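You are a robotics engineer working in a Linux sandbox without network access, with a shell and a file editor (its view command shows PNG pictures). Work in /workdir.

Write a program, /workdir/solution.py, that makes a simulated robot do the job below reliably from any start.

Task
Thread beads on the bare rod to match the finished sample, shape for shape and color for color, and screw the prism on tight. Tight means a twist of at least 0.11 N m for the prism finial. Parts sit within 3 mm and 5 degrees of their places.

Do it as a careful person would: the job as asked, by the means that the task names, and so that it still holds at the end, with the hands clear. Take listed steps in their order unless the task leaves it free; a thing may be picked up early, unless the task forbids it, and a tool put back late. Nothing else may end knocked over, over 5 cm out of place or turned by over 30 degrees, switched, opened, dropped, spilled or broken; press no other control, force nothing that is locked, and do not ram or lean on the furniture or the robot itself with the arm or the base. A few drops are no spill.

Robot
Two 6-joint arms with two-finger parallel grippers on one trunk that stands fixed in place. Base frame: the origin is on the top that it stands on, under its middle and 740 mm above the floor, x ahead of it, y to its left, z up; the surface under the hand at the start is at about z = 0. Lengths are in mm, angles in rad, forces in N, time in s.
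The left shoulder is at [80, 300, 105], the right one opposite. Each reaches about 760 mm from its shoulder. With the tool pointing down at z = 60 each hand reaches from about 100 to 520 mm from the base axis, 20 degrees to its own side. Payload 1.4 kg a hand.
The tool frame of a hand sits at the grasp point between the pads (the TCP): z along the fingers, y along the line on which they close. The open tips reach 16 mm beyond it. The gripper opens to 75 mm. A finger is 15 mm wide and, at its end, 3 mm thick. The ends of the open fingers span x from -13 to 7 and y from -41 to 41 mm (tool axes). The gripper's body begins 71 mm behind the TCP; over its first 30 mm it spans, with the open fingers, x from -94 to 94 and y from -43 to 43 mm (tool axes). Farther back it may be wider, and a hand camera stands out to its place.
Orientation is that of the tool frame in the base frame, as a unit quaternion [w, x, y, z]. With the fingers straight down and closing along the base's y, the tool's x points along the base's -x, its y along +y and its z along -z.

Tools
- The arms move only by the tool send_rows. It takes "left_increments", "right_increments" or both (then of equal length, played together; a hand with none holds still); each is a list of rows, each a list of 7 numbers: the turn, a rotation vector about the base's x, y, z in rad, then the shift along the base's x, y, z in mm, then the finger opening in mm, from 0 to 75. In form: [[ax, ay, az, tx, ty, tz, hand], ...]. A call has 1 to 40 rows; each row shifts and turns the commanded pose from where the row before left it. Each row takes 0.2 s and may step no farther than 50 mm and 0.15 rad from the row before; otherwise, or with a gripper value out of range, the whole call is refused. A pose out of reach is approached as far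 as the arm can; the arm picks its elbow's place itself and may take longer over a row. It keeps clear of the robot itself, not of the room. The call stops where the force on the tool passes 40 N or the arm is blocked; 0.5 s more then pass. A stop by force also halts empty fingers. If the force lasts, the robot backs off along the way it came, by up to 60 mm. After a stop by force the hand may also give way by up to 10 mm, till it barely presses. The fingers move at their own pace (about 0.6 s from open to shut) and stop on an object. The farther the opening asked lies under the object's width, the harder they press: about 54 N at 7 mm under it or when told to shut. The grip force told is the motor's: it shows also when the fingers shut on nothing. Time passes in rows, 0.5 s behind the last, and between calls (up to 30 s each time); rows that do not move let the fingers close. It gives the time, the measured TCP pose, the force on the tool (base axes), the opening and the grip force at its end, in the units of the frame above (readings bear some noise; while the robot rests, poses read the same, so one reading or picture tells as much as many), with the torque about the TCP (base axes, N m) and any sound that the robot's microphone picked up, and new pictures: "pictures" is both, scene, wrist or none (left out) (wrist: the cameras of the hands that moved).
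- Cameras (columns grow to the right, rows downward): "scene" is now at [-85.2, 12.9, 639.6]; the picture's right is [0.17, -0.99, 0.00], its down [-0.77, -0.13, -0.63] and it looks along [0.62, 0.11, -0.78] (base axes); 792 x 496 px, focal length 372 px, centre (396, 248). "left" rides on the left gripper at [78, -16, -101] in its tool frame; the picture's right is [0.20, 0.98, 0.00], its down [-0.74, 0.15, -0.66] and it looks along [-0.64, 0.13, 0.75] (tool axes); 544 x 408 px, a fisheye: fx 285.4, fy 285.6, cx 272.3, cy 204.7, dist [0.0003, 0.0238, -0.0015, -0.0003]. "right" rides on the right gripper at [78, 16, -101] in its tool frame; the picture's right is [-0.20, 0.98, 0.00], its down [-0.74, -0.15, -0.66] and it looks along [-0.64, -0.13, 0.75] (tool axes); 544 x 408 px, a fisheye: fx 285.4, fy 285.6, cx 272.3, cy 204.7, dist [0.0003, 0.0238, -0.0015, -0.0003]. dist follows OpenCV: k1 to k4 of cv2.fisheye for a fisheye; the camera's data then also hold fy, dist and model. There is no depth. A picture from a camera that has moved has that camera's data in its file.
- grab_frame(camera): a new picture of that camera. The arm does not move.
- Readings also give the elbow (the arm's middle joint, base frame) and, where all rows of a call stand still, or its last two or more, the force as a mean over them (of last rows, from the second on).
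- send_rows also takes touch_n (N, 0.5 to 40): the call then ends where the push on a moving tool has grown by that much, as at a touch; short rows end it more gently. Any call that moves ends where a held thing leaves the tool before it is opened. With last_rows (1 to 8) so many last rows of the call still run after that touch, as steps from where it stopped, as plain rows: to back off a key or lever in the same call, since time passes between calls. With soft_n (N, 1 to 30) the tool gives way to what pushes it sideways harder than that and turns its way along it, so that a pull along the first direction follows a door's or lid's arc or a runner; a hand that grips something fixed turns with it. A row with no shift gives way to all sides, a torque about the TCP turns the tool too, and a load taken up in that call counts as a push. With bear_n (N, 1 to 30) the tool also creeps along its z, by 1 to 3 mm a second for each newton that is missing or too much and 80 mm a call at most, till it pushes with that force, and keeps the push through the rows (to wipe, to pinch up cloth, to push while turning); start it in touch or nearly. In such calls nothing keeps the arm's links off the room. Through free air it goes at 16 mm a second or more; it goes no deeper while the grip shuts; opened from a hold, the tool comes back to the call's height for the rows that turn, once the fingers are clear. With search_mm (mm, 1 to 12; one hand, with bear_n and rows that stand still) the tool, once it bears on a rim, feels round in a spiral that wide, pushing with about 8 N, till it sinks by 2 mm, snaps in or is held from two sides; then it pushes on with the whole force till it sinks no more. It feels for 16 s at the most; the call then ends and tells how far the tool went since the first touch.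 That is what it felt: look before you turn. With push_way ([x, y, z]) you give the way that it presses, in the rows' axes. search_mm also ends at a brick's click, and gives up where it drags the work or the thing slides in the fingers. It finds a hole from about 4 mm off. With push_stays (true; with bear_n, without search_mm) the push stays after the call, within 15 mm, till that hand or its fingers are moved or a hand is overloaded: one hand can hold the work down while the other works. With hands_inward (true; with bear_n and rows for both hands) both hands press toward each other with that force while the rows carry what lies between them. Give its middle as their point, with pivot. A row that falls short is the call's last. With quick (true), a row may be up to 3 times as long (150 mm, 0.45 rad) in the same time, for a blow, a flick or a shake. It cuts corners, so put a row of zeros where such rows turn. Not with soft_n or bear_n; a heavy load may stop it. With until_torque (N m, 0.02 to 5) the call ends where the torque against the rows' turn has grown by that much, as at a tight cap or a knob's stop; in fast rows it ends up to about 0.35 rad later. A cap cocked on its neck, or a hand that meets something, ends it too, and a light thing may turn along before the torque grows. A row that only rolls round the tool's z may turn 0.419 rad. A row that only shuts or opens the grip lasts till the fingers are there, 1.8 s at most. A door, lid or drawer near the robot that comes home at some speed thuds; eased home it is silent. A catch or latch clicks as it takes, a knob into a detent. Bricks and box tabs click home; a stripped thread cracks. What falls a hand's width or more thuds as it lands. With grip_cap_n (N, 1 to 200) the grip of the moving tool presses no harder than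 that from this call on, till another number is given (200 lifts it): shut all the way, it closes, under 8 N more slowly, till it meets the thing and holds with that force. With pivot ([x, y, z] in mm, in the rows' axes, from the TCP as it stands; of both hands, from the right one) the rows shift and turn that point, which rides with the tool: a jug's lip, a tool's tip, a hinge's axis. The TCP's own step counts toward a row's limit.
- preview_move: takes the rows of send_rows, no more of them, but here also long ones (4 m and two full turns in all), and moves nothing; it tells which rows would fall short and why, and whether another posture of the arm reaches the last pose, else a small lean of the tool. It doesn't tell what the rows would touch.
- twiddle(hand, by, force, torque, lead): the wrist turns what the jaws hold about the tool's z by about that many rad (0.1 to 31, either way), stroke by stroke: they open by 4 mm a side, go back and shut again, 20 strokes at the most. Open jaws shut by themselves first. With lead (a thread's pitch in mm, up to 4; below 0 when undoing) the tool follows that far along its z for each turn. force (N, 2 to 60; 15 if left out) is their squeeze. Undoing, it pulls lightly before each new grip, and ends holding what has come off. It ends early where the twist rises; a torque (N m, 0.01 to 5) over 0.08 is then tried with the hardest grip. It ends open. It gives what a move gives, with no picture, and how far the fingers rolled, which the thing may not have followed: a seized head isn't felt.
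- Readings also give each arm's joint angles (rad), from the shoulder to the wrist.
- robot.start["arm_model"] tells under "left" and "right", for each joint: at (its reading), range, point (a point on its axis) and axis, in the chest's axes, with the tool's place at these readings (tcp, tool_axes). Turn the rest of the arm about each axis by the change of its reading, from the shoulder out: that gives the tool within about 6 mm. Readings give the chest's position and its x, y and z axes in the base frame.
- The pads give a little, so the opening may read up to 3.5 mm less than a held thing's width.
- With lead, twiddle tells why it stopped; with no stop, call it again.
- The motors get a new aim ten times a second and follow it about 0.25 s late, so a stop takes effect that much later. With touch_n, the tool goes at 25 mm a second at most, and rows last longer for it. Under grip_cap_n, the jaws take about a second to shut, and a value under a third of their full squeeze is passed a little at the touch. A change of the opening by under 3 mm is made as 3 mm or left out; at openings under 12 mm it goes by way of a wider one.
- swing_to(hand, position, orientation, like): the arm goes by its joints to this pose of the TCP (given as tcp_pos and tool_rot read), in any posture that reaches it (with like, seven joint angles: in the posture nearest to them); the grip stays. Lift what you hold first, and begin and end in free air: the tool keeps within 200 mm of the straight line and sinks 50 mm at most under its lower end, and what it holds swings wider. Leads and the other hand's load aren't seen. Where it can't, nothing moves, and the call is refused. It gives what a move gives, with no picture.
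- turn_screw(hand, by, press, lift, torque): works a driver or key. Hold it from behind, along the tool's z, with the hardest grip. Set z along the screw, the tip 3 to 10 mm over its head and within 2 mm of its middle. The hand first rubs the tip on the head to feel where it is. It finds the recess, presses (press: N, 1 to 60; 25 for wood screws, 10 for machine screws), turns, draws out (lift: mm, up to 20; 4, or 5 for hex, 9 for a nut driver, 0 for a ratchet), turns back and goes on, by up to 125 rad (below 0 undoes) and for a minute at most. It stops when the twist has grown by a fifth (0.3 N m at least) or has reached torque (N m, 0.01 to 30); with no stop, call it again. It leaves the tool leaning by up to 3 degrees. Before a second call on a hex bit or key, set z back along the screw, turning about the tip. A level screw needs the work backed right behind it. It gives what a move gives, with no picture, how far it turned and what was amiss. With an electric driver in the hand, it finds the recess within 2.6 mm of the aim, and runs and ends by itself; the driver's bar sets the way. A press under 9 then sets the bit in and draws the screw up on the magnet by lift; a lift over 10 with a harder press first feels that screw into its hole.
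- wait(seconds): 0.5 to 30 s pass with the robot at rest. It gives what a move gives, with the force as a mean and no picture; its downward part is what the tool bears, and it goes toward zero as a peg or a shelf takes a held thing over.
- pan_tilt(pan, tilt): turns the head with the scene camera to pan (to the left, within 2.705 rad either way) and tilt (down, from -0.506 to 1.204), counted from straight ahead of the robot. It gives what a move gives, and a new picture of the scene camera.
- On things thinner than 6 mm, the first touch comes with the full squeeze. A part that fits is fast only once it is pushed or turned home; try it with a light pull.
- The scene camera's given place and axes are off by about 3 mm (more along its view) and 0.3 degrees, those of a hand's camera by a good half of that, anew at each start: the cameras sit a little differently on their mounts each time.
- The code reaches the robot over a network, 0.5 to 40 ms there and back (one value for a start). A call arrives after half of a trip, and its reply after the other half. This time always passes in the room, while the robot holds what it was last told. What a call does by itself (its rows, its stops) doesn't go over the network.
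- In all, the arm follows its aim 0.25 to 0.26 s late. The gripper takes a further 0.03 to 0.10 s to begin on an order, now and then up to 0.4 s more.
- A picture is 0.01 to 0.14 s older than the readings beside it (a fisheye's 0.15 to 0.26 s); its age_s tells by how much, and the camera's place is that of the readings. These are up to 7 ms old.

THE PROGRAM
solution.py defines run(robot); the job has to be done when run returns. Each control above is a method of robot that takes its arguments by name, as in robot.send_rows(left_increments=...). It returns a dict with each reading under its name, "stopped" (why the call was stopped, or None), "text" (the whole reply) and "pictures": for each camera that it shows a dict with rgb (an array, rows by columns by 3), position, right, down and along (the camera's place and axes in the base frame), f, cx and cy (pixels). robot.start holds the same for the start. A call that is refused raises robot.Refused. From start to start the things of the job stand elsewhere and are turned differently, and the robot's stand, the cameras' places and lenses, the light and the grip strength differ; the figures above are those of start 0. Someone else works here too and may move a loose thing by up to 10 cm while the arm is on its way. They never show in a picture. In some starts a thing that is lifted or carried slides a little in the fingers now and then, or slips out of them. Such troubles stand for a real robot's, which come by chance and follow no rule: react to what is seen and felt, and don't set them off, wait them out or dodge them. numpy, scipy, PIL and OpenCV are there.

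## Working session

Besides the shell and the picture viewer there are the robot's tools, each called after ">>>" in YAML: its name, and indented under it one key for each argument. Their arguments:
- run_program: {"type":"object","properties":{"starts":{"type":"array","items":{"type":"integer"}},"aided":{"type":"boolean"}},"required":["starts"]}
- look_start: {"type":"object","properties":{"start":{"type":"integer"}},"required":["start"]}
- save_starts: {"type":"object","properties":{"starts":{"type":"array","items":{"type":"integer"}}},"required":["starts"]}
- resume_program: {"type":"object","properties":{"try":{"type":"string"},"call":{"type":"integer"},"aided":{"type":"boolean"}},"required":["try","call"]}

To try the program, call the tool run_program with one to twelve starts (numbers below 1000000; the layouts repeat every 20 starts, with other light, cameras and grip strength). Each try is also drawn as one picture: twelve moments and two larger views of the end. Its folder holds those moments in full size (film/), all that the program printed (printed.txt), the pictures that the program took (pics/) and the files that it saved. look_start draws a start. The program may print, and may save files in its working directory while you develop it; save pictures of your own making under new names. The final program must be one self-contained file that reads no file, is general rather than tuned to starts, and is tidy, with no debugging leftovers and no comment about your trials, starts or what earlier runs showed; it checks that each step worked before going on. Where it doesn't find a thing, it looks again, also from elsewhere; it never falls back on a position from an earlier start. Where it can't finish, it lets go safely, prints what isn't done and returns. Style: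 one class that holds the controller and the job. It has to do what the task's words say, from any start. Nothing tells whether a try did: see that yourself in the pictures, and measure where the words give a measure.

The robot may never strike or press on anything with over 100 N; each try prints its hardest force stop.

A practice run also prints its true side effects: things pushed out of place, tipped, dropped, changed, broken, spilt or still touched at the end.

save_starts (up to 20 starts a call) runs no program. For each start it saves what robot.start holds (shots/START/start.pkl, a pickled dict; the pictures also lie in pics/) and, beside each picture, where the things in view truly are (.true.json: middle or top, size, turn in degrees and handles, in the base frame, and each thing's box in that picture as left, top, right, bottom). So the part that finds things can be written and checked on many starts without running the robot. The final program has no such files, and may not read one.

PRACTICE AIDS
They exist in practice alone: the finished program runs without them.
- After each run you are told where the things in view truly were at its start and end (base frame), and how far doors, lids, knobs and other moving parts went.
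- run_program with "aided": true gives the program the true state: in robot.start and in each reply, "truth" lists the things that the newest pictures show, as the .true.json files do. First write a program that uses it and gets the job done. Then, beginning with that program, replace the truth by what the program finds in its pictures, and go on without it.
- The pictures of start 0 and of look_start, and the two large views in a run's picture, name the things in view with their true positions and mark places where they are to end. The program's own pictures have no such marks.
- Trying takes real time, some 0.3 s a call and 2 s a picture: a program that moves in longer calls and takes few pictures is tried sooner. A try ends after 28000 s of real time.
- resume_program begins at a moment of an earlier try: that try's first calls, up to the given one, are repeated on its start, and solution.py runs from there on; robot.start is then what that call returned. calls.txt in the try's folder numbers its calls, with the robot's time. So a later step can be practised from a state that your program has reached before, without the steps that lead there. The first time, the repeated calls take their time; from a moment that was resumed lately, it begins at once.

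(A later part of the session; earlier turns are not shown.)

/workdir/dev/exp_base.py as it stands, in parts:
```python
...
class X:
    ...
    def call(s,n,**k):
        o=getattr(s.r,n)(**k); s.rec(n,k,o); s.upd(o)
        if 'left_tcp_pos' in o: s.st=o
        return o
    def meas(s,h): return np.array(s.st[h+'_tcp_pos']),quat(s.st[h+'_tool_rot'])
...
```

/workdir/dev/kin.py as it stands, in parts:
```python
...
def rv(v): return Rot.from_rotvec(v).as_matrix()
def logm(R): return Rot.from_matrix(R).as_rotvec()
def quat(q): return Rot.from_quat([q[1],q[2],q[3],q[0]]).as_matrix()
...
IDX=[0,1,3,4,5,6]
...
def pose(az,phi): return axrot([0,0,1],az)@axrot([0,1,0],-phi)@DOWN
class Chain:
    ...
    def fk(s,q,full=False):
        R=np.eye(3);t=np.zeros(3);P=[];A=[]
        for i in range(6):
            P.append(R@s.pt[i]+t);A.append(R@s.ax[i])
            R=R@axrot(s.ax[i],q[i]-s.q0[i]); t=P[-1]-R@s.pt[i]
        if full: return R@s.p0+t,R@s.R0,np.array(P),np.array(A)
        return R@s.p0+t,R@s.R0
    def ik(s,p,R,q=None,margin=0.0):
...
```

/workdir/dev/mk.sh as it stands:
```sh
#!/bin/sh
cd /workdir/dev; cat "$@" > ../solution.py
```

View /workdir/tmp/a.png

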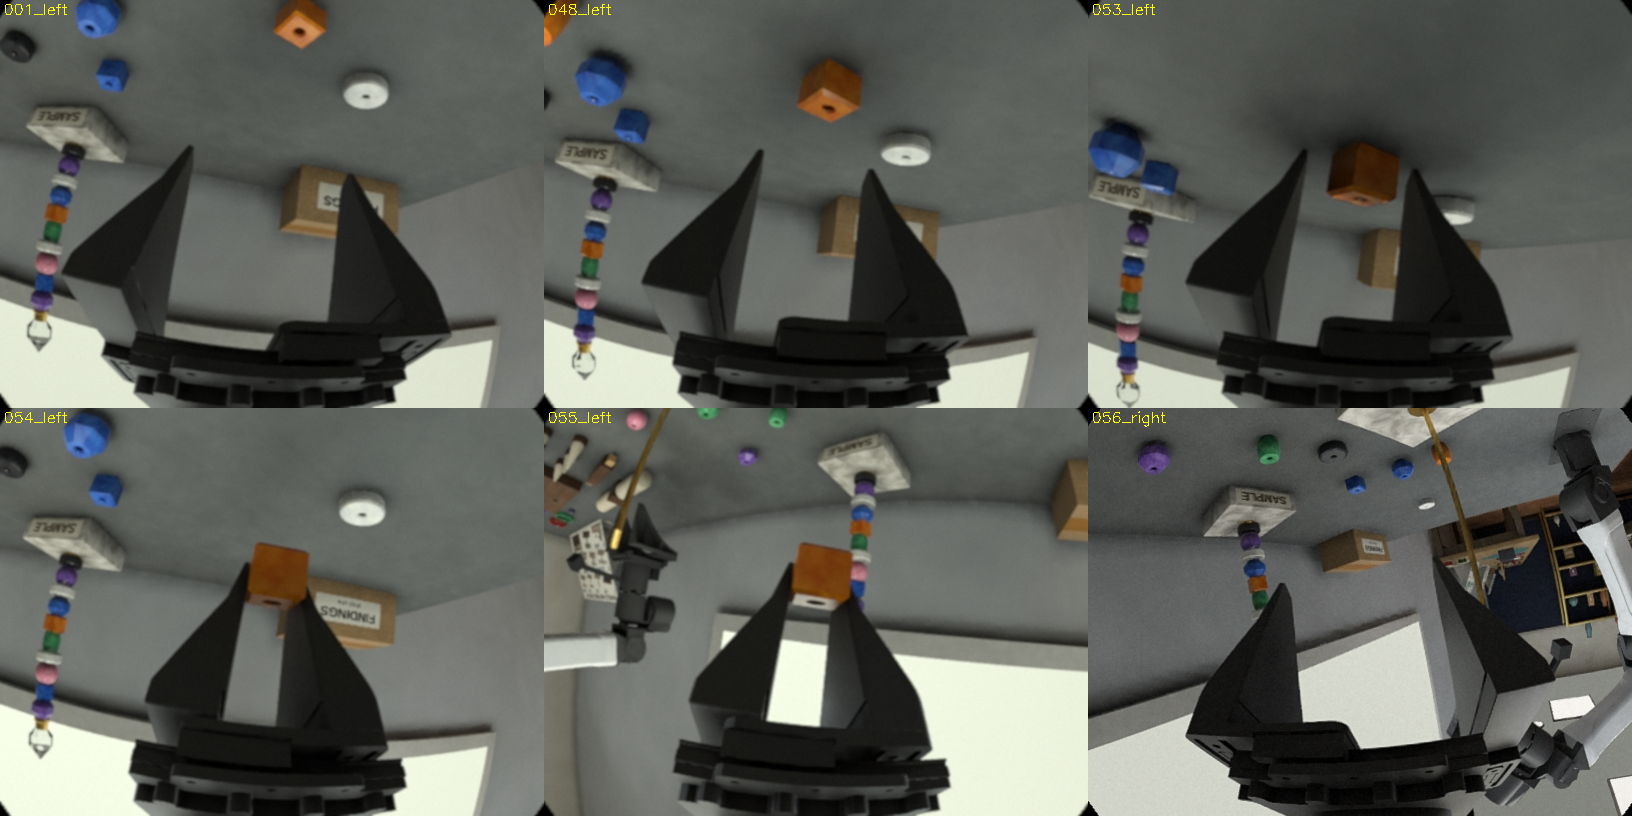

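View /workdir/tmp/b.png

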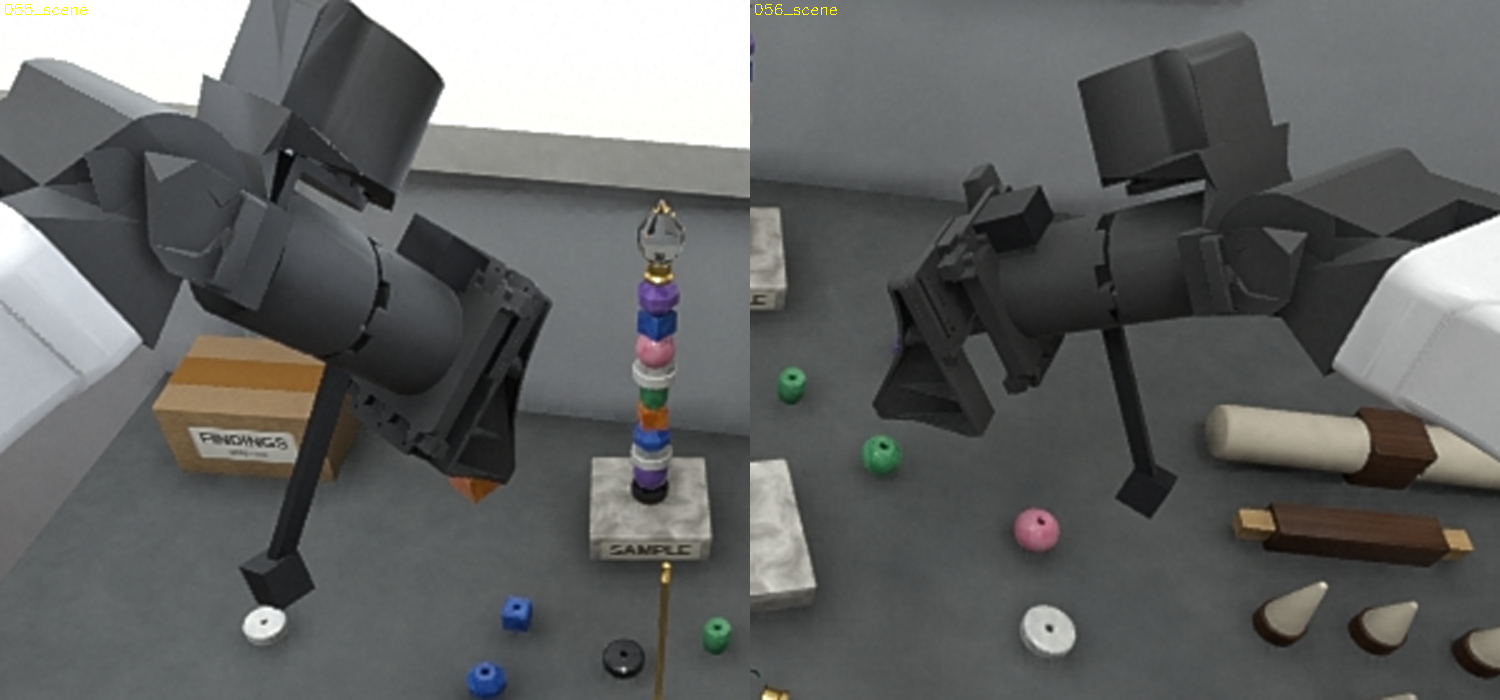

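```bash
cd /workdir; python3 - <<'E'
import sys;sys.path.insert(0,'/workdir/dev')
from kin import *
import pickle
np.set_printoptions(precision=1,suppress=True,linewidth=150)
L=pickle.load(open('runs/003_start0/log.pkl','rb'))
d=L[0][2]; c=Chain(d,'left')
p=np.array(d['left_tcp_pos']);R=quat(d['left_tool_rot'])
qp=None
for i,(n,k,o) in enumerate(L[1:50],1):
    for r in k['left_increments']: p=p+r[3:6];R=rv(r[:3])@R
    q=np.array(o['left_joint angles'])[IDX]
    qc,_=c.ik(p,R,q); qm,_=c.ik(np.array(o['left_tcp_pos']),quat(o['left_tool_rot']),q)
    if i%2 or i<18: print(i,'fk',c.fk(q)[0]-o['left_tcp_pos'],'dcmd',(qc-qp)*1e3 if qp is not None else '','err',(q-qc)*1e3)
    qp=qc
E
cat > dev/e2.py <<'E'
def spheres(c,q,side):
    p,R,P,A=c.fk(q,True); sy=-1 if side=='left' else 1
    T=np.array([[-3,38,8,10],[-3,-38,8,10],[-25,45,-35,22],[-25,-45,-35,22],[-44,30,-80,42],[-44,-30,-80,42],[-44,0,-130,35],[-44,0,-175,40],[86,18*sy,-110,20],[50,12*sy,-115,12],[15,6*sy,-120,12]],float)
    S=[np.c_[T[:,:3]@R.T+p,T[:,3]]]
    for a,b in [(P[1],P[2]),(P[2],P[3])]: S.append(np.c_[np.linspace(a,b,6),np.full(6,55)])
    S.append([[*P[4],70]])
    return np.vstack(S)
def clear(c,q,side,poles):
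    S=spheres(c,q,side); m=1e9
    for x,y,h,r in poles:
        m=min(m,(np.linalg.norm(np.c_[S[:,0]-x,S[:,1]-y,np.maximum(S[:,2]-h,0)],axis=1)-S[:,3]-r).min())
    m=min(m,(S[:11,2]-S[:11,3]).min()-(45 if side=='left' else 75))
    sy=1 if side=='left' else -1
    m=min(m,(sy*S[:,1]-S[:,3]).min()+10)
    return m
def jrows(x,c,h,q0,q1,w,n):
    rows=[];p,R=x.cmd[h]
    for t in np.linspace(0,1,n+1)[1:]:
        p1,R1=c.fk(q0+(q1-q0)*t); rows.append([*map(float,logm(R1@R.T)),*map(float,p1-p),w]); p,R=p1,R1
    x.cmd[h]=(p,R); return rows
def run(robot):
    x=X(robot); C={h:Chain(robot.start,h) for h in ('left','right')}
    f=[t for t in robot.start['truth'] if t['name']=='marble foot'][0]['centre']
    poles=[(f[0],f[1],264,5),(553,89,320,60),(0,0,700,40)]
    rng=np.random.default_rng(0); Q={h:C[h].q0.copy() for h in C}
    Q0=dict(Q)
    for h in C: Q[h]=C[h].ik(C[h].p0+[-30,0,60],pose(0,.4))[0]
    x.call('send_rows',**{h+'_increments':jrows(x,C[h],h,Q0[h],Q[h],75,8) for h in C})
    for k in range(30):
        N={}
        for h in C:
            sy=1 if h=='left' else -1
            while True:
                az=-sy*rng.uniform(-.4,1.3); r=rng.uniform(180,480); p=np.array([60+r*np.cos(az),300*sy+r*np.sin(az),rng.uniform(90,300)])
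                a=np.arctan2(-p[1],300-p[0])+rng.uniform(-.3,.3); phi=rng.uniform(0,1.0)
                if np.hypot(p[0]-300,p[1])+100<p[2]*np.tan(phi+.1): continue
                q,e=C[h].ik(p,pose(a,phi),Q[h],.05)
                if e<1 and min(clear(C[h],Q[h]+(q-Q[h])*t,h,poles) for t in np.linspace(.1,1,12))>20: break
            N[h]=q
        n=int(min(38,max(4,max(np.abs(N[h]-Q[h]).sum() for h in C)/.1)))
        o=x.call('send_rows',pictures='wrist',**{h+'_increments':jrows(x,C[h],h,Q[h],N[h],75,n)+[[0,0,0,0,0,0,75]]*2 for h in C}); Q=N
        print(k,o['t'],o['stopped'],[x.meas(h)[0]-x.cmd[h][0] for h in C])
E
dev/mk.sh kin.py exp_base.py e2.py
```

```text
1 fk [-0.2  0.1  0.1] dcmd  err [ 12.5   5.5 -10.5  12.6   7.1   9.1]
2 fk [0.  0.3 0. ] dcmd [-0.  0. -0.  0. -0. -0.] err [ 11.5   5.5 -10.5  12.6   7.1   9.1]
3 fk [0.  0.3 0. ] dcmd [0. 0. 0. 0. 0. 0.] err [ 11.5   5.5 -10.5  12.6   7.1   9.1]
4 fk [0.  0.2 0.2] dcmd [ 0.6  4.4 -2.  -2.4  0.4  0.4] err [ 8.9  1.1 -5.6  7.9  6.7  6.6]
5 fk [ 0.5 -0.3  0.4] dcmd [ 0.5  4.4 -2.  -2.4  0.3  0.4] err [ 6.4 -1.2 -3.6  3.3  4.4  6.2]
6 fk [ 0.2 -0.4  0.1] dcmd [ 0.5  4.4 -2.  -2.4  0.3  0.4] err [ 5.9 -2.6 -1.6  5.7  4.   5.8]
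7 fk [0.3 0.4 0.4] dcmd [ 0.5  4.4 -2.  -2.4  0.3  0.4] err [ 5.4 -2.   0.5  3.1  5.7  5.4]
8 fk [0.2 0.3 0.2] dcmd [ 0.5  4.4 -2.  -2.3  0.3  0.4] err [ 4.9 -2.4  2.5  3.4  5.4  5. ]
9 fk [0.2 0.3 0.1] dcmd [ 0.5  4.3 -2.1 -2.2  0.3  0.4] err [-0.7  0.3  4.6  3.6  3.1  0.6]
10 fk [0.2 0.1 0.2] dcmd [-1.  -8.7  4.1  4.6 -0.6 -0.8] err [ 0.4  4.   0.5 -0.9  3.7  3.4]
11 fk [-0.4 -0.2 -0.3] dcmd [-1.  -8.7  4.   4.7 -0.7 -0.8] err [ 4.4  5.7 -1.6 -3.6  4.4  4.2]
12 fk [-0.  -0.1  0.2] dcmd [-1.1 -8.8  4.   4.8 -0.7 -0.8] err [ 4.4  5.5 -2.6 -8.4  5.1  5. ]
13 fk [-0.2 -0.   0.1] dcmd [-1.1 -8.8  3.9  4.9 -0.7 -0.9] err [ 1.6  5.3 -2.5 -6.3  3.8  2.9]
14 fk [0.4 0.1 0.2] dcmd [-1.1 -8.8  3.8  5.  -0.7 -0.8] err [ 2.7  4.1 -3.3 -6.3  4.5  4.7]
15 fk [ 0.1 -0.5 -0.3] dcmd [-1.1 -8.8  3.8  5.  -0.7 -0.9] err [ 5.8  1.9 -3.1 -4.3  5.2  5.6]
16 fk [ 0.3 -0.1  0.2] dcmd [  3.3  26.4 -11.6 -14.8   2.2   2.5] err [ 5.5 -1.4  8.4  1.5  5.1  3.1]
17 fk [-0.  -0.1 -0.3] dcmd [-5.5  0.5 -0.2 -0.2 -3.5 -4.2] err [5.  0.1 6.6 1.8 5.6 4.3]
19 fk [ 0.   0.3 -0.2] dcmd [-5.5  0.5 -0.2 -0.2 -3.5 -4.2] err [ 2.9 -0.9  7.1  2.2  5.6  5.7]
21 fk [ 0.1 -0.1 -0.2] dcmd [-5.5  0.5 -0.3 -0.2 -3.5 -4.2] err [ 3.9 -1.   5.6  2.7  5.7  4.1]
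23 fk [ 0.  -0.4 -0.3] dcmd [10.9 -1.2  0.5  0.5  7.1  8.4] err [ 3.4 -0.4  5.4  2.5  3.2  2.9]
25 fk [ 0.2 -0.3  0.1] dcmd [11.  -0.9  0.4  0.5  7.   8.4] err [-2.4  1.5  4.4  1.5 -4.8 -4.9]
27 fk [ 0.2  0.1 -0.1] dcmd [11.  -0.7  0.3  0.5  7.1  8.4] err [-3.5  3.1  3.8  0.5 -4.  -4.8]
29 fk [ 0.1  0.1 -0.1] dcmd [-33.    2.1  -0.9  -1.5 -21.2 -25.4] err [4.5 0.5 4.4 1.5 5.  5. ]
31 fk [ 0.1 -0.3  0. ] dcmd [-0.   0.1 -4.   3.9 -0.  -0. ] err [-0.5  1.4  4.4 -4.3  3.1  2. ]
33 fk [ 0.1 -0.4  0.1] dcmd [ 0.   0.1 -4.   3.9  0.  -0. ] err [-0.5  1.1  6.5 -3.1  3.1  2. ]
35 fk [ 0.2 -0.1  0.2] dcmd [ 0.   0.2 -4.   3.9  0.  -0. ] err [-0.5  0.8  4.5 -3.9  3.1  2. ]
37 fk [0.4 0.  0.2] dcmd [ 0.  -0.2  8.  -7.8 -0.   0. ] err [ 2.5  1.3 -7.5  5.7  3.1  2. ]
39 fk [ 0.3 -0.1  0.3] dcmd [-0.  -0.1  8.  -7.9 -0.   0. ] err [ 2.5  0.6 -4.5  4.4  3.1  2. ]
41 fk [ 0.4 -0.1  0.3] dcmd [ 0.   0.   7.9 -8.   0.   0. ] err [ 2.5  0.6 -3.4  3.3  3.1  3. ]
43 fk [-0.3 -0.4 -0.4] dcmd [  -0.    32.6  225.2 -257.7   -0.     0. ] err [ 2.5  1.   3.2 -9.7  3.1  2. ]
45 fk [0.1 0.3 0.1] dcmd [  0.   22.5  32.  -54.5   0.    0. ] err [ 0.5  1.3 -7.3  6.4  3.1  2. ]
47 fk [-0.   0.1  0.3] dcmd [ -0.   13.7  15.3 -29.   -0.   -0. ] err [  4.5 -11.2 -20.1  30.8   7.1   3.1]
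49 fk [ 0.1  0.1 -0.1] dcmd [ 639.2  215.7 -774.9  472.8  -41.9  -42. ] err [-15.7  -4.1   5.3  -5.2  -8.9  -1.9]
```

>>> run_program:
  starts: [0,1,9,13]
  aided: true

```text
start 0: the program ran to its end; ended at 213 s after 31 calls; force stops 0; side effects: none; picture: runs/004_start0/film.png
truly, at the start (base frame, mm): marble foot middle [257.0, 44.0, 132.0], turned -72.0 degrees; flat onyx bead middle [380.0, 85.0, 7.0], turned 124.0 degrees; round amethyst bead middle [120.0, 86.0, 14.0], turned 9.0 degrees; flat moonstone bead middle [227.0, -191.0, 7.0], turned 5.0 degrees; faceted lapis bead middle [334.0, 191.0, 13.0], turned -133.0 degrees; cube amber bead middle [313.0, 325.0, 11.0], turned -66.0 degrees; barrel jade bead middle [412.0, 11.0, 13.0], turned -16.0 degrees; flat moonstone bead middle [362.0, 396.0, 7.0], turned -143.0 degrees; round rose quartz bead middle [305.0, -187.0, 14.0], turned 129.0 degrees; cube lapis bead middle [409.0, 184.0, 11.0], turned 44.0 degrees; faceted amethyst bead middle [474.0, -91.0, 13.0], turned -76.0 degrees; prism finial middle [144.0, 17.0, 17.0], turned -102.0 degrees; square post middle [342.0, -420.0, 14.0], turned 4.0 degrees; medium ring cone middle [262.0, -355.0, 34.0], turned -90.0 degrees; bangle bar middle [422.0, -460.0, 23.0], turned -88.0 degrees; barrel amber bead middle [273.0, 189.0, 13.0], turned -53.0 degrees
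truly, at the end (base frame, mm): marble foot middle [257.0, 44.0, 132.0], turned -72.0 degrees; flat onyx bead middle [380.0, 85.0, 7.0], turned 124.0 degrees; round amethyst bead middle [120.0, 86.0, 14.0], turned 9.0 degrees; flat moonstone bead middle [227.0, -191.0, 7.0], turned 5.0 degrees; faceted lapis bead middle [334.0, 191.0, 13.0], turned -133.0 degrees; cube amber bead middle [313.0, 325.0, 11.0], turned -66.0 degrees; barrel jade bead middle [412.0, 11.0, 13.0], turned -16.0 degrees; flat moonstone bead middle [362.0, 396.0, 7.0], turned -143.0 degrees; round rose quartz bead middle [305.0, -187.0, 14.0], turned 129.0 degrees; cube lapis bead middle [409.0, 184.0, 11.0], turned 44.0 degrees; faceted amethyst bead middle [474.0, -91.0, 13.0], turned -76.0 degrees; prism finial middle [144.0, 17.0, 17.0], turned -102.0 degrees; barrel amber bead middle [273.0, 189.0, 13.0], turned -53.0 degrees; round jade bead middle [354.0, -68.0, 14.0], turned -154.0 degrees; medium ring cone middle [262.0, -355.0, 34.0], turned -90.0 degrees; medium ring cone middle [192.0, -390.0, 34.0], turned -90.0 degrees
0 9.9 None [array([1.97, 1.75, 0.5 ]), array([ 0.32, -0.07, -0.85])]
1 16.9 None [array([-0.4 , -1.32, -1.26]), array([-1.51, -0.64,  0.55])]
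2 24.1 None [array([ 0.67, -1.61, -0.61]), array([-1.14,  1.01,  1.63])]
3 32.8 None [array([ 0.87,  0.68, -0.66]), array([-1.15, -0.31, -1.1 ])]
4 40.7 None [array([-1.99, -2.27, -0.63]), array([-0.27, -0.28,  0.02])]
5 49.5 None [array([-0.05, -0.36,  0.77]), array([-0.29, -0.57,  0.8 ])]
6 58.4 None [array([-0.53,  0.72, -0.61]), array([-0.87,  1.86, -0.47])]
7 65.1 None [array([ 1.19,  1.88, -1.29]), array([-0.2 , -0.51, -1.42])]
8 73.8 None [array([-0.43, -0.41, -1.55]), array([-0.48,  2.09, -1.53])]
9 82.6 None [array([ 0.32,  0.45, -1.68]), array([0.25, 0.39, 1.86])]
10 88.8 None [array([-0.62, -0.58, -0.07]), array([-1.66, -0.07, -0.  ])]
11 96.4 None [array([-1.28,  0.27, -1.69]), array([-0.03,  0.24, -1.09])]
12 100.4 None [array([-0.52,  1.42,  0.  ]), array([-1.92, -0.64,  0.95])]
13 108.3 None [array([-0.35, -1.49,  0.8 ]), array([-0.52,  0.21, -0.22])]
14 117.0 None [array([-0.46,  1.74,  0.32]), array([-1.12, -0.5 , -1.94])]
15 125.1 None [array([ 2.18,  3.06, -1.26]), array([-2.67,  0.67, -0.56])]
16 132.3 None [array([ 1.33,  2.58, -2.92]), array([-0.69, -0.51, -1.05])]
17 138.5 None [array([ 1.7 ,  2.28, -1.01]), array([-2.08,  0.61, -1.87])]
18 142.5 None [array([ 0.52,  2.33, -0.12]), array([-2.98,  0.37, -0.22])]
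19 149.7 None [array([ 1.68,  2.47, -0.37]), array([-1.82, -0.28, -1.23])]
20 158.7 None [array([ 1.63,  2.66, -2.43]), array([-2.47,  0.31,  0.08])]
21 162.3 None [array([1.37, 3.15, 0.73]), array([-2.46, -0.15, -2.61])]
22 171.2 None [array([ 1.08,  3.12, -1.52]), array([-2.71,  1.52, -0.33])]
23 174.2 None [array([ 1.57,  1.65, -0.55]), array([-1.06, -0.37, -1.01])]
24 177.2 None [array([-0.03,  1.4 , -1.16]), array([-0.53,  1.12,  0.08])]
25 185.9 None [array([ 2.6 ,  3.37, -1.33]), array([-2.17,  0.45,  1.39])]
26 194.7 None [array([3.7 , 2.85, 0.02]), array([-2.12,  0.28,  0.3 ])]
27 199.9 None [array([ 2.51,  2.77, -2.08]), array([-2.5 , -0.32, -0.3 ])]
28 204.1 None [array([ 0.8 ,  4.67, -0.4 ]), array([-2.38, -0.08,  0.63])]
29 212.8 None [array([ 2.59,  3.13, -0.84]), array([-2.13,  0.7 ,  0.91])]

start 1: the program ran to its end; ended at 212 s after 31 calls; force stops 0; side effects: none; picture: runs/004_start1/film.png
truly, at the start (base frame, mm): marble foot middle [320.0, 7.0, 132.0], turned 105.0 degrees; flat onyx bead middle [90.0, -16.0, 7.0], turned 111.0 degrees; round amethyst bead middle [444.0, -17.0, 14.0], turned -84.0 degrees; flat moonstone bead middle [152.0, -75.0, 7.0], turned 88.0 degrees; faceted lapis bead middle [327.0, 127.0, 13.0], turned -99.0 degrees; cube amber bead middle [178.0, 270.0, 11.0], turned 0.0 degrees; barrel jade bead middle [501.0, -88.0, 13.0], turned 143.0 degrees; flat moonstone bead middle [188.0, 65.0, 7.0], turned 52.0 degrees; round rose quartz bead middle [207.0, -68.0, 14.0], turned -72.0 degrees; cube lapis bead middle [229.0, 235.0, 11.0], turned 100.0 degrees; faceted amethyst bead middle [336.0, -185.0, 13.0], turned -52.0 degrees; prism finial middle [269.0, -212.0, 17.0], turned 91.0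 degrees; medium ring cone middle [262.0, -405.0, 34.0], turned -90.0 degrees; round jade bead middle [354.0, -118.0, 14.0], turned -154.0 degrees; square post middle [342.0, -470.0, 14.0], turned 4.0 degrees; barrel amber bead middle [273.0, 139.0, 13.0], turned -53.0 degrees
truly, at the end (base frame, mm): marble foot middle [320.0, 7.0, 132.0], turned 105.0 degrees; flat onyx bead middle [90.0, -16.0, 7.0], turned 111.0 degrees; round amethyst bead middle [444.0, -17.0, 14.0], turned -84.0 degrees; flat moonstone bead middle [152.0, -75.0, 7.0], turned 88.0 degrees; faceted lapis bead middle [327.0, 127.0, 13.0], turned -99.0 degrees; cube amber bead middle [178.0, 270.0, 11.0], turned 0.0 degrees; barrel jade bead middle [501.0, -88.0, 13.0], turned 143.0 degrees; flat moonstone bead middle [188.0, 65.0, 7.0], turned 52.0 degrees; round rose quartz bead middle [207.0, -68.0, 14.0], turned -72.0 degrees; cube lapis bead middle [229.0, 235.0, 11.0], turned 100.0 degrees; faceted amethyst bead middle [336.0, -185.0, 13.0], turned -52.0 degrees; prism finial middle [269.0, -212.0, 17.0], turned 91.0 degrees; barrel amber bead middle [273.0, 139.0, 13.0], turned -53.0 degrees; medium ring cone middle [262.0, -405.0, 34.0], turned -90.0 degrees; round jade bead middle [354.0, -118.0, 14.0], turned -154.0 degrees; medium ring cone middle [192.0, -440.0, 34.0], turned -90.0 degrees
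0 9.5 None [array([1.87, 0.95, 1.  ]), array([1.02, 1.43, 0.15])]
1 17.9 None [array([-0.51,  1.3 , -0.37]), array([-0.8 , -0.51, -0.3 ])]
2 22.9 None [array([-0.51, -0.52, -0.36]), array([ 0.1 , -0.95,  0.16])]
3 30.0 None [array([ 0.17, -1.91,  0.79]), array([0.36, 0.11, 0.93])]
4 38.8 None [array([ 0.57, -0.12,  0.64]), array([-0.65, -0.31, -1.6 ])]
5 46.7 None [array([-0.09, -1.87,  0.77]), array([-0.17, -0.58,  0.82])]
6 55.4 None [array([ 0.25, -0.16,  0.97]), array([ 0.61, -0.67,  0.9 ])]
7 64.1 None [array([-0.43, -0.98,  0.89]), array([0.03, 1.86, 0.13])]
8 70.8 None [array([ 0.79,  1.38, -0.49]), array([ 1.7 , -0.91,  0.58])]
9 79.4 None [array([-0.46, -0.66,  0.13]), array([ 0.07,  1.51, -0.55])]
10 83.3 None [array([ 0.52, -0.3 , -2.71]), array([ 0.92, -1.85,  0.72])]
11 91.9 None [array([-0.55,  0.02,  0.46]), array([-0.02, -0.62,  0.43])]
12 99.3 None [array([-0.86, -0.33, -0.5 ]), array([-0.88,  0.63, -0.69])]
13 106.5 None [array([ 0.17,  0.16, -1.09]), array([-0.32, -0.81, -1.3 ])]
14 112.5 None [array([-0.6 , -0.37, -0.38]), array([-0.73, -0.55, -1.35])]
15 120.3 None [array([-0.65,  0.41, -1.3 ]), array([0.68, 0.01, 0.48])]
16 129.1 None [array([-0.26, -0.06,  0.02]), array([-0.62, -0.2 , -1.54])]
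17 137.2 None [array([ 3.58,  3.86, -1.66]), array([-0.77,  0.37, -0.36])]
18 144.4 None [array([ 2.73,  2.98, -4.82]), array([ 1.11, -0.51,  0.45])]
19 150.6 None [array([ 3.4 ,  2.28, -4.51]), array([-0.88,  0.91, -1.47])]
20 154.5 None [array([ 2.22,  3.13, -1.62]), array([-0.88,  1.47,  1.48])]
21 161.8 None [array([ 3.58,  3.57, -2.27]), array([-0.72,  0.92, -0.53])]
22 168.8 None [array([ 2.33,  2.42, -3.83]), array([0.43, 1.24, 0.67])]
23 174.4 None [array([ 3.27,  2.65, -2.67]), array([-1.26, -0.75, -1.31])]
24 183.2 None [array([ 2.18,  3.02, -3.62]), array([-1.01,  2.52,  0.37])]
25 186.2 None [array([ 2.87,  2.05, -2.75]), array([ 2.74, -0.27, -0.71])]
26 189.2 None [array([ 0.57,  0.7 , -3.16]), array([ 0.47,  1.22, -0.22])]
27 197.9 None [array([ 3.9 ,  2.27, -2.83]), array([-0.87,  0.95,  0.19])]
28 206.6 None [array([ 4.7 ,  2.45, -1.38]), array([-1.12,  1.48, -0.3 ])]
29 211.8 None [array([ 4.11,  2.37, -4.38]), array([ 0.2 , -0.22,  0.6 ])]

start 9: the program ran to its end; ended at 213 s after 31 calls; force stops 0; side effects: none; picture: runs/004_start9/film.png
truly, at the start (base frame, mm): marble foot middle [330.0, 19.0, 132.0], turned 82.0 degrees; flat onyx bead middle [499.0, -142.0, 7.0], turned -41.0 degrees; round amethyst bead middle [213.0, 200.0, 14.0], turned 158.0 degrees; flat moonstone bead middle [197.0, -240.0, 7.0], turned -54.0 degrees; faceted lapis bead middle [258.0, -83.0, 13.0], turned -124.0 degrees; cube amber bead middle [124.0, 177.0, 11.0], turned 121.0 degrees; barrel jade bead middle [208.0, 0.0, 13.0], turned 102.0 degrees; flat moonstone bead middle [354.0, 133.0, 7.0], turned 0.0 degrees; round rose quartz bead middle [265.0, -225.0, 14.0], turned 50.0 degrees; cube lapis bead middle [204.0, 82.0,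 11.0], turned -68.0 degrees; faceted amethyst bead middle [52.0, -94.0, 13.0], turned -63.0 degrees; prism finial middle [134.0, 51.0, 17.0], turned -102.0 degrees; medium ring cone middle [262.0, -405.0, 34.0], turned -90.0 degrees; square post middle [342.0, -470.0, 14.0], turned 4.0 degrees; round jade bead middle [354.0, -118.0, 14.0], turned -154.0 degrees; barrel amber bead middle [273.0, 139.0, 13.0], turned -53.0 degrees
truly, at the end (base frame, mm): marble foot middle [330.0, 19.0, 132.0], turned 82.0 degrees; flat onyx bead middle [499.0, -142.0, 7.0], turned -41.0 degrees; round amethyst bead middle [213.0, 200.0, 14.0], turned 158.0 degrees; flat moonstone bead middle [197.0, -240.0, 7.0], turned -54.0 degrees; faceted lapis bead middle [258.0, -83.0, 13.0], turned -124.0 degrees; cube amber bead middle [124.0, 177.0, 11.0], turned 121.0 degrees; barrel jade bead middle [208.0, 0.0, 13.0], turned 102.0 degrees; flat moonstone bead middle [354.0, 133.0, 7.0], turned 0.0 degrees; round rose quartz bead middle [265.0, -225.0, 14.0], turned 50.0 degrees; cube lapis bead middle [204.0, 82.0, 11.0], turned -68.0 degrees; faceted amethyst bead middle [52.0, -94.0, 13.0], turned -63.0 degrees; prism finial middle [134.0, 51.0, 17.0], turned -102.0 degrees; barrel amber bead middle [273.0, 139.0, 13.0], turned -53.0 degrees; medium ring cone middle [262.0, -405.0, 34.0], turned -90.0 degrees; round jade bead middle [354.0, -118.0, 14.0], turned -154.0 degrees; medium ring cone middle [192.0, -440.0, 34.0], turned -90.0 degrees
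0 9.7 None [array([1.37, 0.65, 0.4 ]), array([2.12, 1.23, 0.55])]
1 18.1 None [array([-0.61, -0.1 ,  0.33]), array([-1.9 ,  0.49,  0.1 ])]
2 23.2 None [array([ 0.49, -0.62, -0.56]), array([ 0.3 ,  0.05, -0.14])]
3 30.3 None [array([ 0.57, -1.71,  0.09]), array([0.96, 1.11, 0.14])]
4 39.0 None [array([ 1.07, -2.42, -0.16]), array([ 0.75, -0.31, -1.5 ])]
5 47.1 None [array([ 0.01, -3.57,  3.27]), array([ 0.53, -0.38,  0.52])]
6 55.8 None [array([1.05, 1.44, 0.77]), array([ 0.71, -0.67,  0.9 ])]
7 64.6 None [array([-1.03, -1.98,  2.19]), array([ 0.23,  1.06, -0.57])]
8 71.3 None [array([ 1.49,  0.88, -0.6 ]), array([ 2.7 , -0.61, -0.32])]
9 80.0 None [array([ 0.34, -0.86, -0.27]), array([1.07, 1.31, 0.45])]
10 84.0 None [array([ 2.82, -1.9 , -0.71]), array([ 2.82, -2.25,  0.42])]
11 92.6 None [array([-0.45, -0.48,  0.66]), array([ 0.98, -0.72,  1.03])]
12 100.0 None [array([ 0.64, -0.63, -1.3 ]), array([ 0.82,  0.13, -0.59])]
13 107.1 None [array([ 0.87, -0.44, -0.59]), array([ 0.18, -1.91, -1.4 ])]
14 113.1 None [array([-0.1 , -0.87, -0.98]), array([-1.13, -1.45, -1.75])]
15 121.0 None [array([ 0.35,  0.11, -2.  ]), array([1.48, 0.31, 0.58])]
16 129.7 None [array([-0.66, -0.46, -0.58]), array([ 0.28,  0.6 , -0.84])]
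17 137.8 None [array([ 4.58,  3.86, -3.26]), array([-1.57, -0.63,  0.14])]
18 145.0 None [array([ 1.83,  2.78, -5.52]), array([ 0.81, -1.21,  0.25])]
19 151.2 None [array([ 2.1 ,  2.78, -3.41]), array([-0.78,  0.81, -1.37])]
20 155.2 None [array([ 2.92,  2.83, -2.22]), array([-0.78,  1.57,  1.88])]
21 162.7 None [array([ 2.28,  2.97, -2.57]), array([-1.42,  1.12, -0.83])]
22 169.8 None [array([ 1.73,  1.32, -5.03]), array([1.43, 1.34, 0.67])]
23 175.4 None [array([ 1.67,  3.15, -2.87]), array([-1.26, -2.35, -1.21])]
24 184.2 None [array([ 1.28,  3.22, -3.22]), array([0.59, 1.92, 2.07])]
25 187.2 None [array([ 2.27,  0.75, -2.85]), array([-0.16, -1.87, -0.51])]
26 190.2 None [array([ 0.77,  1.3 , -1.66]), array([-0.43,  0.92, -0.12])]
27 198.9 None [array([ 1.9 ,  2.57, -3.83]), array([ 0.63, -1.15,  0.49])]
28 207.7 None [array([ 3.6 ,  2.15, -2.28]), array([-1.42, -0.92, -1.3 ])]
29 212.9 None [array([ 2.41,  3.77, -4.58]), array([ 0.5 , -0.42, -0.9 ])]

start 13: the program ran to its end; ended at 212 s after 31 calls; force stops 0; side effects: none; picture: runs/004_start13/film.png
truly, at the start (base frame, mm): marble foot middle [347.0, 4.0, 132.0], turned -68.0 degrees; flat onyx bead middle [185.0, 51.0, 7.0], turned -51.0 degrees; round amethyst bead middle [236.0, 133.0, 14.0], turned -32.0 degrees; flat moonstone bead middle [205.0, -130.0, 7.0], turned 59.0 degrees; faceted lapis bead middle [475.0, 82.0, 13.0], turned 167.0 degrees; cube amber bead middle [468.0, 145.0, 11.0], turned 53.0 degrees; barrel jade bead middle [245.0, -38.0, 13.0], turned -10.0 degrees; flat moonstone bead middle [364.0, 210.0, 7.0], turned -98.0 degrees; round rose quartz bead middle [119.0, -13.0, 14.0], turned 101.0 degrees; cube lapis bead middle [136.0, 197.0, 11.0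], turned 31.0 degrees; faceted amethyst bead middle [539.0, -73.0, 13.0], turned -84.0 degrees; prism finial middle [130.0, -163.0, 17.0], turned -85.0 degrees; medium ring cone middle [312.0, -405.0, 34.0], turned -90.0 degrees; barrel amber bead middle [323.0, 139.0, 13.0], turned -53.0 degrees; square post middle [392.0, -470.0, 14.0], turned 4.0 degrees; round jade bead middle [404.0, -118.0, 14.0], turned -154.0 degrees
truly, at the end (base frame, mm): marble foot middle [347.0, 4.0, 132.0], turned -68.0 degrees; flat onyx bead middle [185.0, 51.0, 7.0], turned -51.0 degrees; round amethyst bead middle [289.0, 82.0, 14.0], turned -42.0 degrees; flat moonstone bead middle [205.0, -130.0, 7.0], turned 59.0 degrees; faceted lapis bead middle [475.0, 82.0, 13.0], turned 167.0 degrees; cube amber bead middle [468.0, 145.0, 11.0], turned 53.0 degrees; barrel jade bead middle [245.0, -38.0, 13.0], turned -10.0 degrees; flat moonstone bead middle [364.0, 210.0, 7.0], turned -98.0 degrees; round rose quartz bead middle [119.0, -13.0, 14.0], turned 101.0 degrees; cube lapis bead middle [136.0, 197.0, 11.0], turned 31.0 degrees; faceted amethyst bead middle [539.0, -73.0, 13.0], turned -84.0 degrees; prism finial middle [130.0, -163.0, 17.0], turned -85.0 degrees; barrel amber bead middle [323.0, 139.0, 13.0], turned -53.0 degrees; medium ring cone middle [312.0, -405.0, 34.0], turned -90.0 degrees; medium ring cone middle [242.0, -440.0, 34.0], turned -90.0 degrees; round jade bead middle [404.0, -118.0, 14.0], turned -154.0 degrees
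0 9.7 None [array([ 1.67,  1.05, -0.  ]), array([-0.18,  0.33, -0.75])]
1 18.1 None [array([-2.21,  1.6 , -2.37]), array([-0.8 , -0.61, -0.5 ])]
2 23.3 None [array([-0.01, -0.62, -0.86]), array([-0.4 , -0.15,  0.86])]
3 30.4 None [array([-0.13, -1.41,  0.39]), array([-0.54, -0.09,  1.43])]
4 39.1 None [array([ 1.47,  0.78, -0.26]), array([-0.05,  0.59,  0.5 ])]
5 47.0 None [array([-0.49, -1.87,  0.47]), array([ 0.23, -0.68,  0.72])]
6 55.7 None [array([-0.95, -0.36,  0.67]), array([0.71, 0.03, 0.5 ])]
7 64.6 None [array([-0.13, -2.08, -1.41]), array([-0.17,  1.66,  0.23])]
8 71.2 None [array([ 2.59,  1.48, -0.79]), array([ 2.5 , -0.91,  0.18])]
9 79.9 None [array([ 1.34, -0.26, -1.07]), array([-0.63,  2.21,  0.95])]
10 83.7 None [array([-0.18, -3.1 , -2.31]), array([ 1.42, -3.25,  0.72])]
11 92.3 None [array([ 0.55,  1.02, -0.14]), array([-0.22, -0.02,  0.33])]
12 99.7 None [array([-1.26, -1.03, -1.3 ]), array([0.12, 0.63, 1.31])]
13 106.9 None [array([ 0.47, -0.34, -0.99]), array([-1.22, -1.21, -1.3 ])]
14 112.8 None [array([ 0.3 , -0.17, -1.68]), array([-1.13, -0.55, -0.25])]
15 120.6 None [array([-1.35,  0.11, -2.5 ]), array([1.38, 0.31, 0.18])]
16 129.4 None [array([-0.66, -1.36, -0.28]), array([ 0.48,  0.8 , -1.04])]
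17 137.2 None [array([ 4.98,  6.16, -4.56]), array([-3.57, -0.63, -0.16])]
18 144.4 None [array([ 6.03,  5.48, -5.72]), array([-0.89, -0.01,  0.55])]
19 150.6 None [array([ 5.  ,  5.18, -4.31]), array([-1.98,  1.21, -1.07])]
20 154.6 None [array([ 6.22,  3.53, -3.42]), array([-3.08,  1.77,  2.28])]
21 161.9 None [array([ 4.78,  4.97, -2.47]), array([-2.02,  1.62,  0.67])]
22 169.2 None [array([ 5.53,  5.82, -4.13]), array([-2.07,  2.44,  1.87])]
23 174.8 None [array([ 4.57,  4.95, -5.17]), array([-3.36,  0.05, -1.01])]
24 183.6 None [array([ 4.28,  5.72, -5.22]), array([-4.91,  2.02,  1.57])]
25 186.6 None [array([ 5.77,  3.95, -3.55]), array([-0.26,  0.43, -1.21])]
26 189.5 None [array([ 5.07,  3.3 , -3.86]), array([-1.63,  1.72, -0.62])]
27 198.2 None [array([ 5.5 ,  5.27, -5.53]), array([-2.27,  2.55,  0.79])]
28 206.9 None [array([ 6.7 ,  4.55, -2.68]), array([-2.42,  0.98,  0.  ])]
29 212.1 None [array([ 6.61,  5.97, -4.18]), array([-2.8 , -0.52, -0.1 ])]
```

```bash
cd /workdir; cat > dev/cam.py <<'E'
import cv2
class Cam:
    def __init__(s,pic):
        s.rgb=pic.get('rgb'); s.p=np.array(pic['position'],float)
        u,_,v=np.linalg.svd(np.array([pic['right'],pic['down'],pic['along']],float).T); s.R=u@v
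        s.f=np.array([pic['f'],pic.get('fy',pic['f'])]); s.c=np.array([pic['cx'],pic['cy']]); s.k=np.array(pic['dist']) if 'dist' in pic else None
    def proj(s,X,p=None,R=None):
        Y=(np.asarray(X,float)-(s.p if p is None else p))@(s.R if R is None else R)
        if s.k is None: return Y[...,:2]/Y[...,2:]*s.f+s.c
        r=np.hypot(Y[...,0],Y[...,1])+1e-9; t=np.arctan2(r,Y[...,2]); t2=t*t
        td=t*(1+t2*(s.k[0]+t2*(s.k[1]+t2*(s.k[2]+t2*s.k[3]))))
        return Y[...,:2]*(td/r)[...,None]*s.f+s.c
    def ray(s,uv):
        x=(np.asarray(uv,float)-s.c)/s.f
        if s.k is None: d=np.concatenate([x,np.ones_like(x[...,:1])],-1)
        else:
            td=np.linalg.norm(x,axis=-1,keepdims=True)+1e-9; t=td
            for _ in range(8): t2=t*t; t=td/(1+t2*(s.k[0]+t2*(s.k[1]+t2*(s.k[2]+t2*s.k[3]))))
            d=np.concatenate([x/td*np.sin(t),np.cos(t)],-1)
        return d/np.linalg.norm(d,axis=-1,keepdims=True)@s.R.T
E
cat > dev/an2.py <<'E'
import sys;sys.path.insert(0,'/workdir/dev')
from kin import *
exec(open('/workdir/dev/cam.py').read())
import pickle,glob
from scipy.optimize import least_squares
np.set_printoptions(precision=1,suppress=True,linewidth=170)
HUE={'amber':(13,7),'jade':(70,15),'lapis':(109,10),'amethyst':(134,10),'rose':(170,10)}
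def blobs(rgb):
    hsv=cv2.cvtColor(cv2.GaussianBlur(rgb,(0,0),.8),cv2.COLOR_RGB2HSV).astype(int); out=[]
    ch=rgb.max(2).astype(float)-rgb.min(2)
    for n,(h,w) in HUE.items():
        m=(np.abs((hsv[...,0]-h+90)%180-90)<=w)&(hsv[...,1]>(60 if n=='rose' else 85))
        k,lab,st,ce=cv2.connectedComponentsWithStats(m.astype(np.uint8))
        for i in range(1,k):
            if st[i,4]<50: continue
            mm=lab==i; mm=(cv2.dilate(mm.astype(np.uint8),np.ones((3,3)))>0)&(ch>.4*np.median(ch[mm]))
            hull=cv2.convexHull(cv2.findNonZero(mm.astype(np.uint8))); M=cv2.moments(hull)
            if M['m00']>30: out.append((n,M['m10']/M['m00'],M['m01']/M['m00'],M['m00']+.4*cv2.arcLength(hull,True)))
    return out
AREA={'round':800,'faceted':690,'cube':730,'barrel':590}
res={}
for s in [0,1,9,13]:
    D=f'/workdir/runs/004_start{s}/'; L=pickle.load(open(D+'log.pkl','rb'))
    for h in ['left','right']:
        c=Chain(L[0][2],h); fs=sorted(glob.glob(D+f'pics/*_{h}.png')); O=[o for n,k,o in L if h in o['pictures']]
        T={}; data=[]
        for f,o in zip(fs,O):
            for t in o['truth']:
                if any(k in t['name'] for k in HUE): T[t['name']]=np.array(t['centre'])
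            cam=Cam(o['pictures'][h]); B=blobs(cv2.imread(f)[...,::-1].copy())
            data.append((o,cam,B,dict(T),f))
        res[s,h]=(c,data)
pickle.dump({k:(c,[(o,B,T,f) for o,cam,B,T,f in d]) for k,(c,d) in res.items()},open('/workdir/tmp/an2.pkl','wb'))
E
python3 dev/an2.py; cat > dev/an2b.py <<'E'
import sys;sys.path.insert(0,'/workdir/dev')
from kin import *
exec(open('/workdir/dev/cam.py').read())
import pickle,glob
from scipy.optimize import least_squares
np.set_printoptions(precision=1,suppress=True,linewidth=170)
AREA={'round':800,'faceted':690,'cube':730,'barrel':590}
res=pickle.load(open('/workdir/tmp/an2.pkl','rb'))
OUT={}
for (s,h),(c,data) in res.items():
    Rm=[];tm=[]
    for o,B,T,f in data:
        cam=Cam(o['pictures'][h]); R=quat(o[h+'_tool_rot']); Rm.append(R.T@cam.R); tm.append(R.T@(cam.p-o[h+'_tcp_pos']))
    print(s,h,np.mean(tm,0),np.std(tm,0),cam.f,cam.c,cam.k*1e3,np.mean(Rm,0)[:,2]*100)
    u,_,v=np.linalg.svd(np.mean(Rm,0));Rm=u@v;tm=np.mean(tm,0)
    V=[];qp=c.q0
    for o,B,T,f in data:
        cam=Cam(o['pictures'][h]); R=cam.R@Rm.T; p=cam.p-R@tm
        q,_=c.ik(p,R,np.array(o[h+'_joint angles'])[IDX])
        M=[]
        for n,X in T.items():
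            uv=cam.proj(X); a=AREA[n.split()[0]]*(cam.f[0]/np.linalg.norm(X-cam.p))**2
            cand=[b for b in B if b[0] in n and np.hypot(b[1]-uv[0],b[2]-uv[1])<50 and .85<b[3]/a<1.45 and 20<b[1]<524 and 20<b[2]<388]
            if len(cand)==1: M.append((X,cand[0][1:3]))
        V.append((q,q-qp,np.array([m[0] for m in M]),np.array([m[1] for m in M]),f,cam.__dict__)); qp=q
    print([len(v[2]) for v in V])
    OUT[s,h]=(c,Rm,tm,V)
pickle.dump(OUT,open('/workdir/tmp/an2b.pkl','wb'))
E
python3 dev/an2b.py
```

```text
0 left [  77.9  -17.2 -101.2] [0.2 0.1 0.1] [285.4 285.6] [272.3 204.7] [ 0.3 23.8 -1.5 -0.3] [-64.3  13.4  75.4]
[1, 5, 7, 5, 5, 6, 4, 2, 8, 7, 5, 5, 7, 5, 7, 7, 7, 4, 5, 8, 5, 5, 8, 5, 8, 6, 6, 5, 7, 5, 7]
0 right [  78.    16.3 -101.1] [0.2 0.1 0.2] [285.4 285.6] [272.3 204.7] [ 0.3 23.8 -1.5 -0.3] [-64.3 -13.3  75.4]
[1, 5, 5, 8, 7, 8, 3, 4, 4, 6, 3, 7, 7, 6, 5, 7, 7, 5, 5, 5, 5, 3, 6, 4, 3, 3, 9, 3, 5, 6, 8]
1 left [  78.   -17.2 -101.2] [0.2 0.2 0.1] [285.4 285.6] [272.3 204.7] [ 0.3 23.8 -1.5 -0.3] [-64.2  13.3  75.5]
[1, 6, 4, 5, 4, 7, 4, 4, 6, 5, 4, 7, 6, 7, 7, 2, 5, 4, 6, 5, 6, 5, 5, 6, 3, 7, 6, 5, 3, 3, 4]
1 right [  78.1   16.3 -101.1] [0.2 0.2 0.2] [285.4 285.6] [272.3 204.7] [ 0.3 23.8 -1.5 -0.3] [-64.4 -13.3  75.3]
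[2, 7, 7, 8, 8, 9, 7, 7, 6, 6, 6, 6, 8, 8, 7, 6, 7, 7, 7, 8, 8, 9, 6, 8, 7, 4, 8, 4, 9, 3, 7]
9 left [  78.   -17.2 -101.3] [0.2 0.2 0.2] [285.4 285.6] [272.3 204.7] [ 0.3 23.8 -1.5 -0.3] [-64.4  13.3  75.4]
[0, 6, 3, 7, 4, 6, 3, 7, 3, 7, 6, 7, 6, 6, 6, 7, 7, 7, 7, 4, 7, 5, 7, 5, 6, 6, 7, 6, 8, 7, 6]
9 right [  78.    16.2 -101.1] [0.2 0.2 0.2] [285.4 285.6] [272.3 204.7] [ 0.3 23.8 -1.5 -0.3] [-64.2 -13.4  75.5]
[1, 3, 6, 5, 8, 7, 7, 5, 4, 6, 5, 6, 7, 6, 6, 6, 6, 8, 7, 6, 7, 7, 6, 8, 7, 4, 3, 4, 8, 7, 6]
13 left [  78.   -17.1 -101.3] [0.1 0.2 0.2] [285.4 285.6] [272.3 204.7] [ 0.3 23.8 -1.5 -0.3] [-64.3  13.4  75.4]
[2, 6, 6, 7, 5, 7, 6, 7, 4, 8, 5, 8, 5, 7, 8, 7, 8, 7, 7, 7, 8, 6, 7, 4, 6, 8, 8, 6, 8, 7, 6]
13 right [  78.1   16.3 -101.1] [0.2 0.2 0.2] [285.4 285.6] [272.3 204.7] [ 0.3 23.8 -1.5 -0.3] [-64.4 -13.3  75.3]
[2, 5, 8, 7, 7, 8, 8, 8, 4, 8, 7, 8, 8, 9, 9, 7, 8, 6, 6, 6, 9, 8, 9, 6, 9, 3, 5, 6, 9, 5, 8]
```

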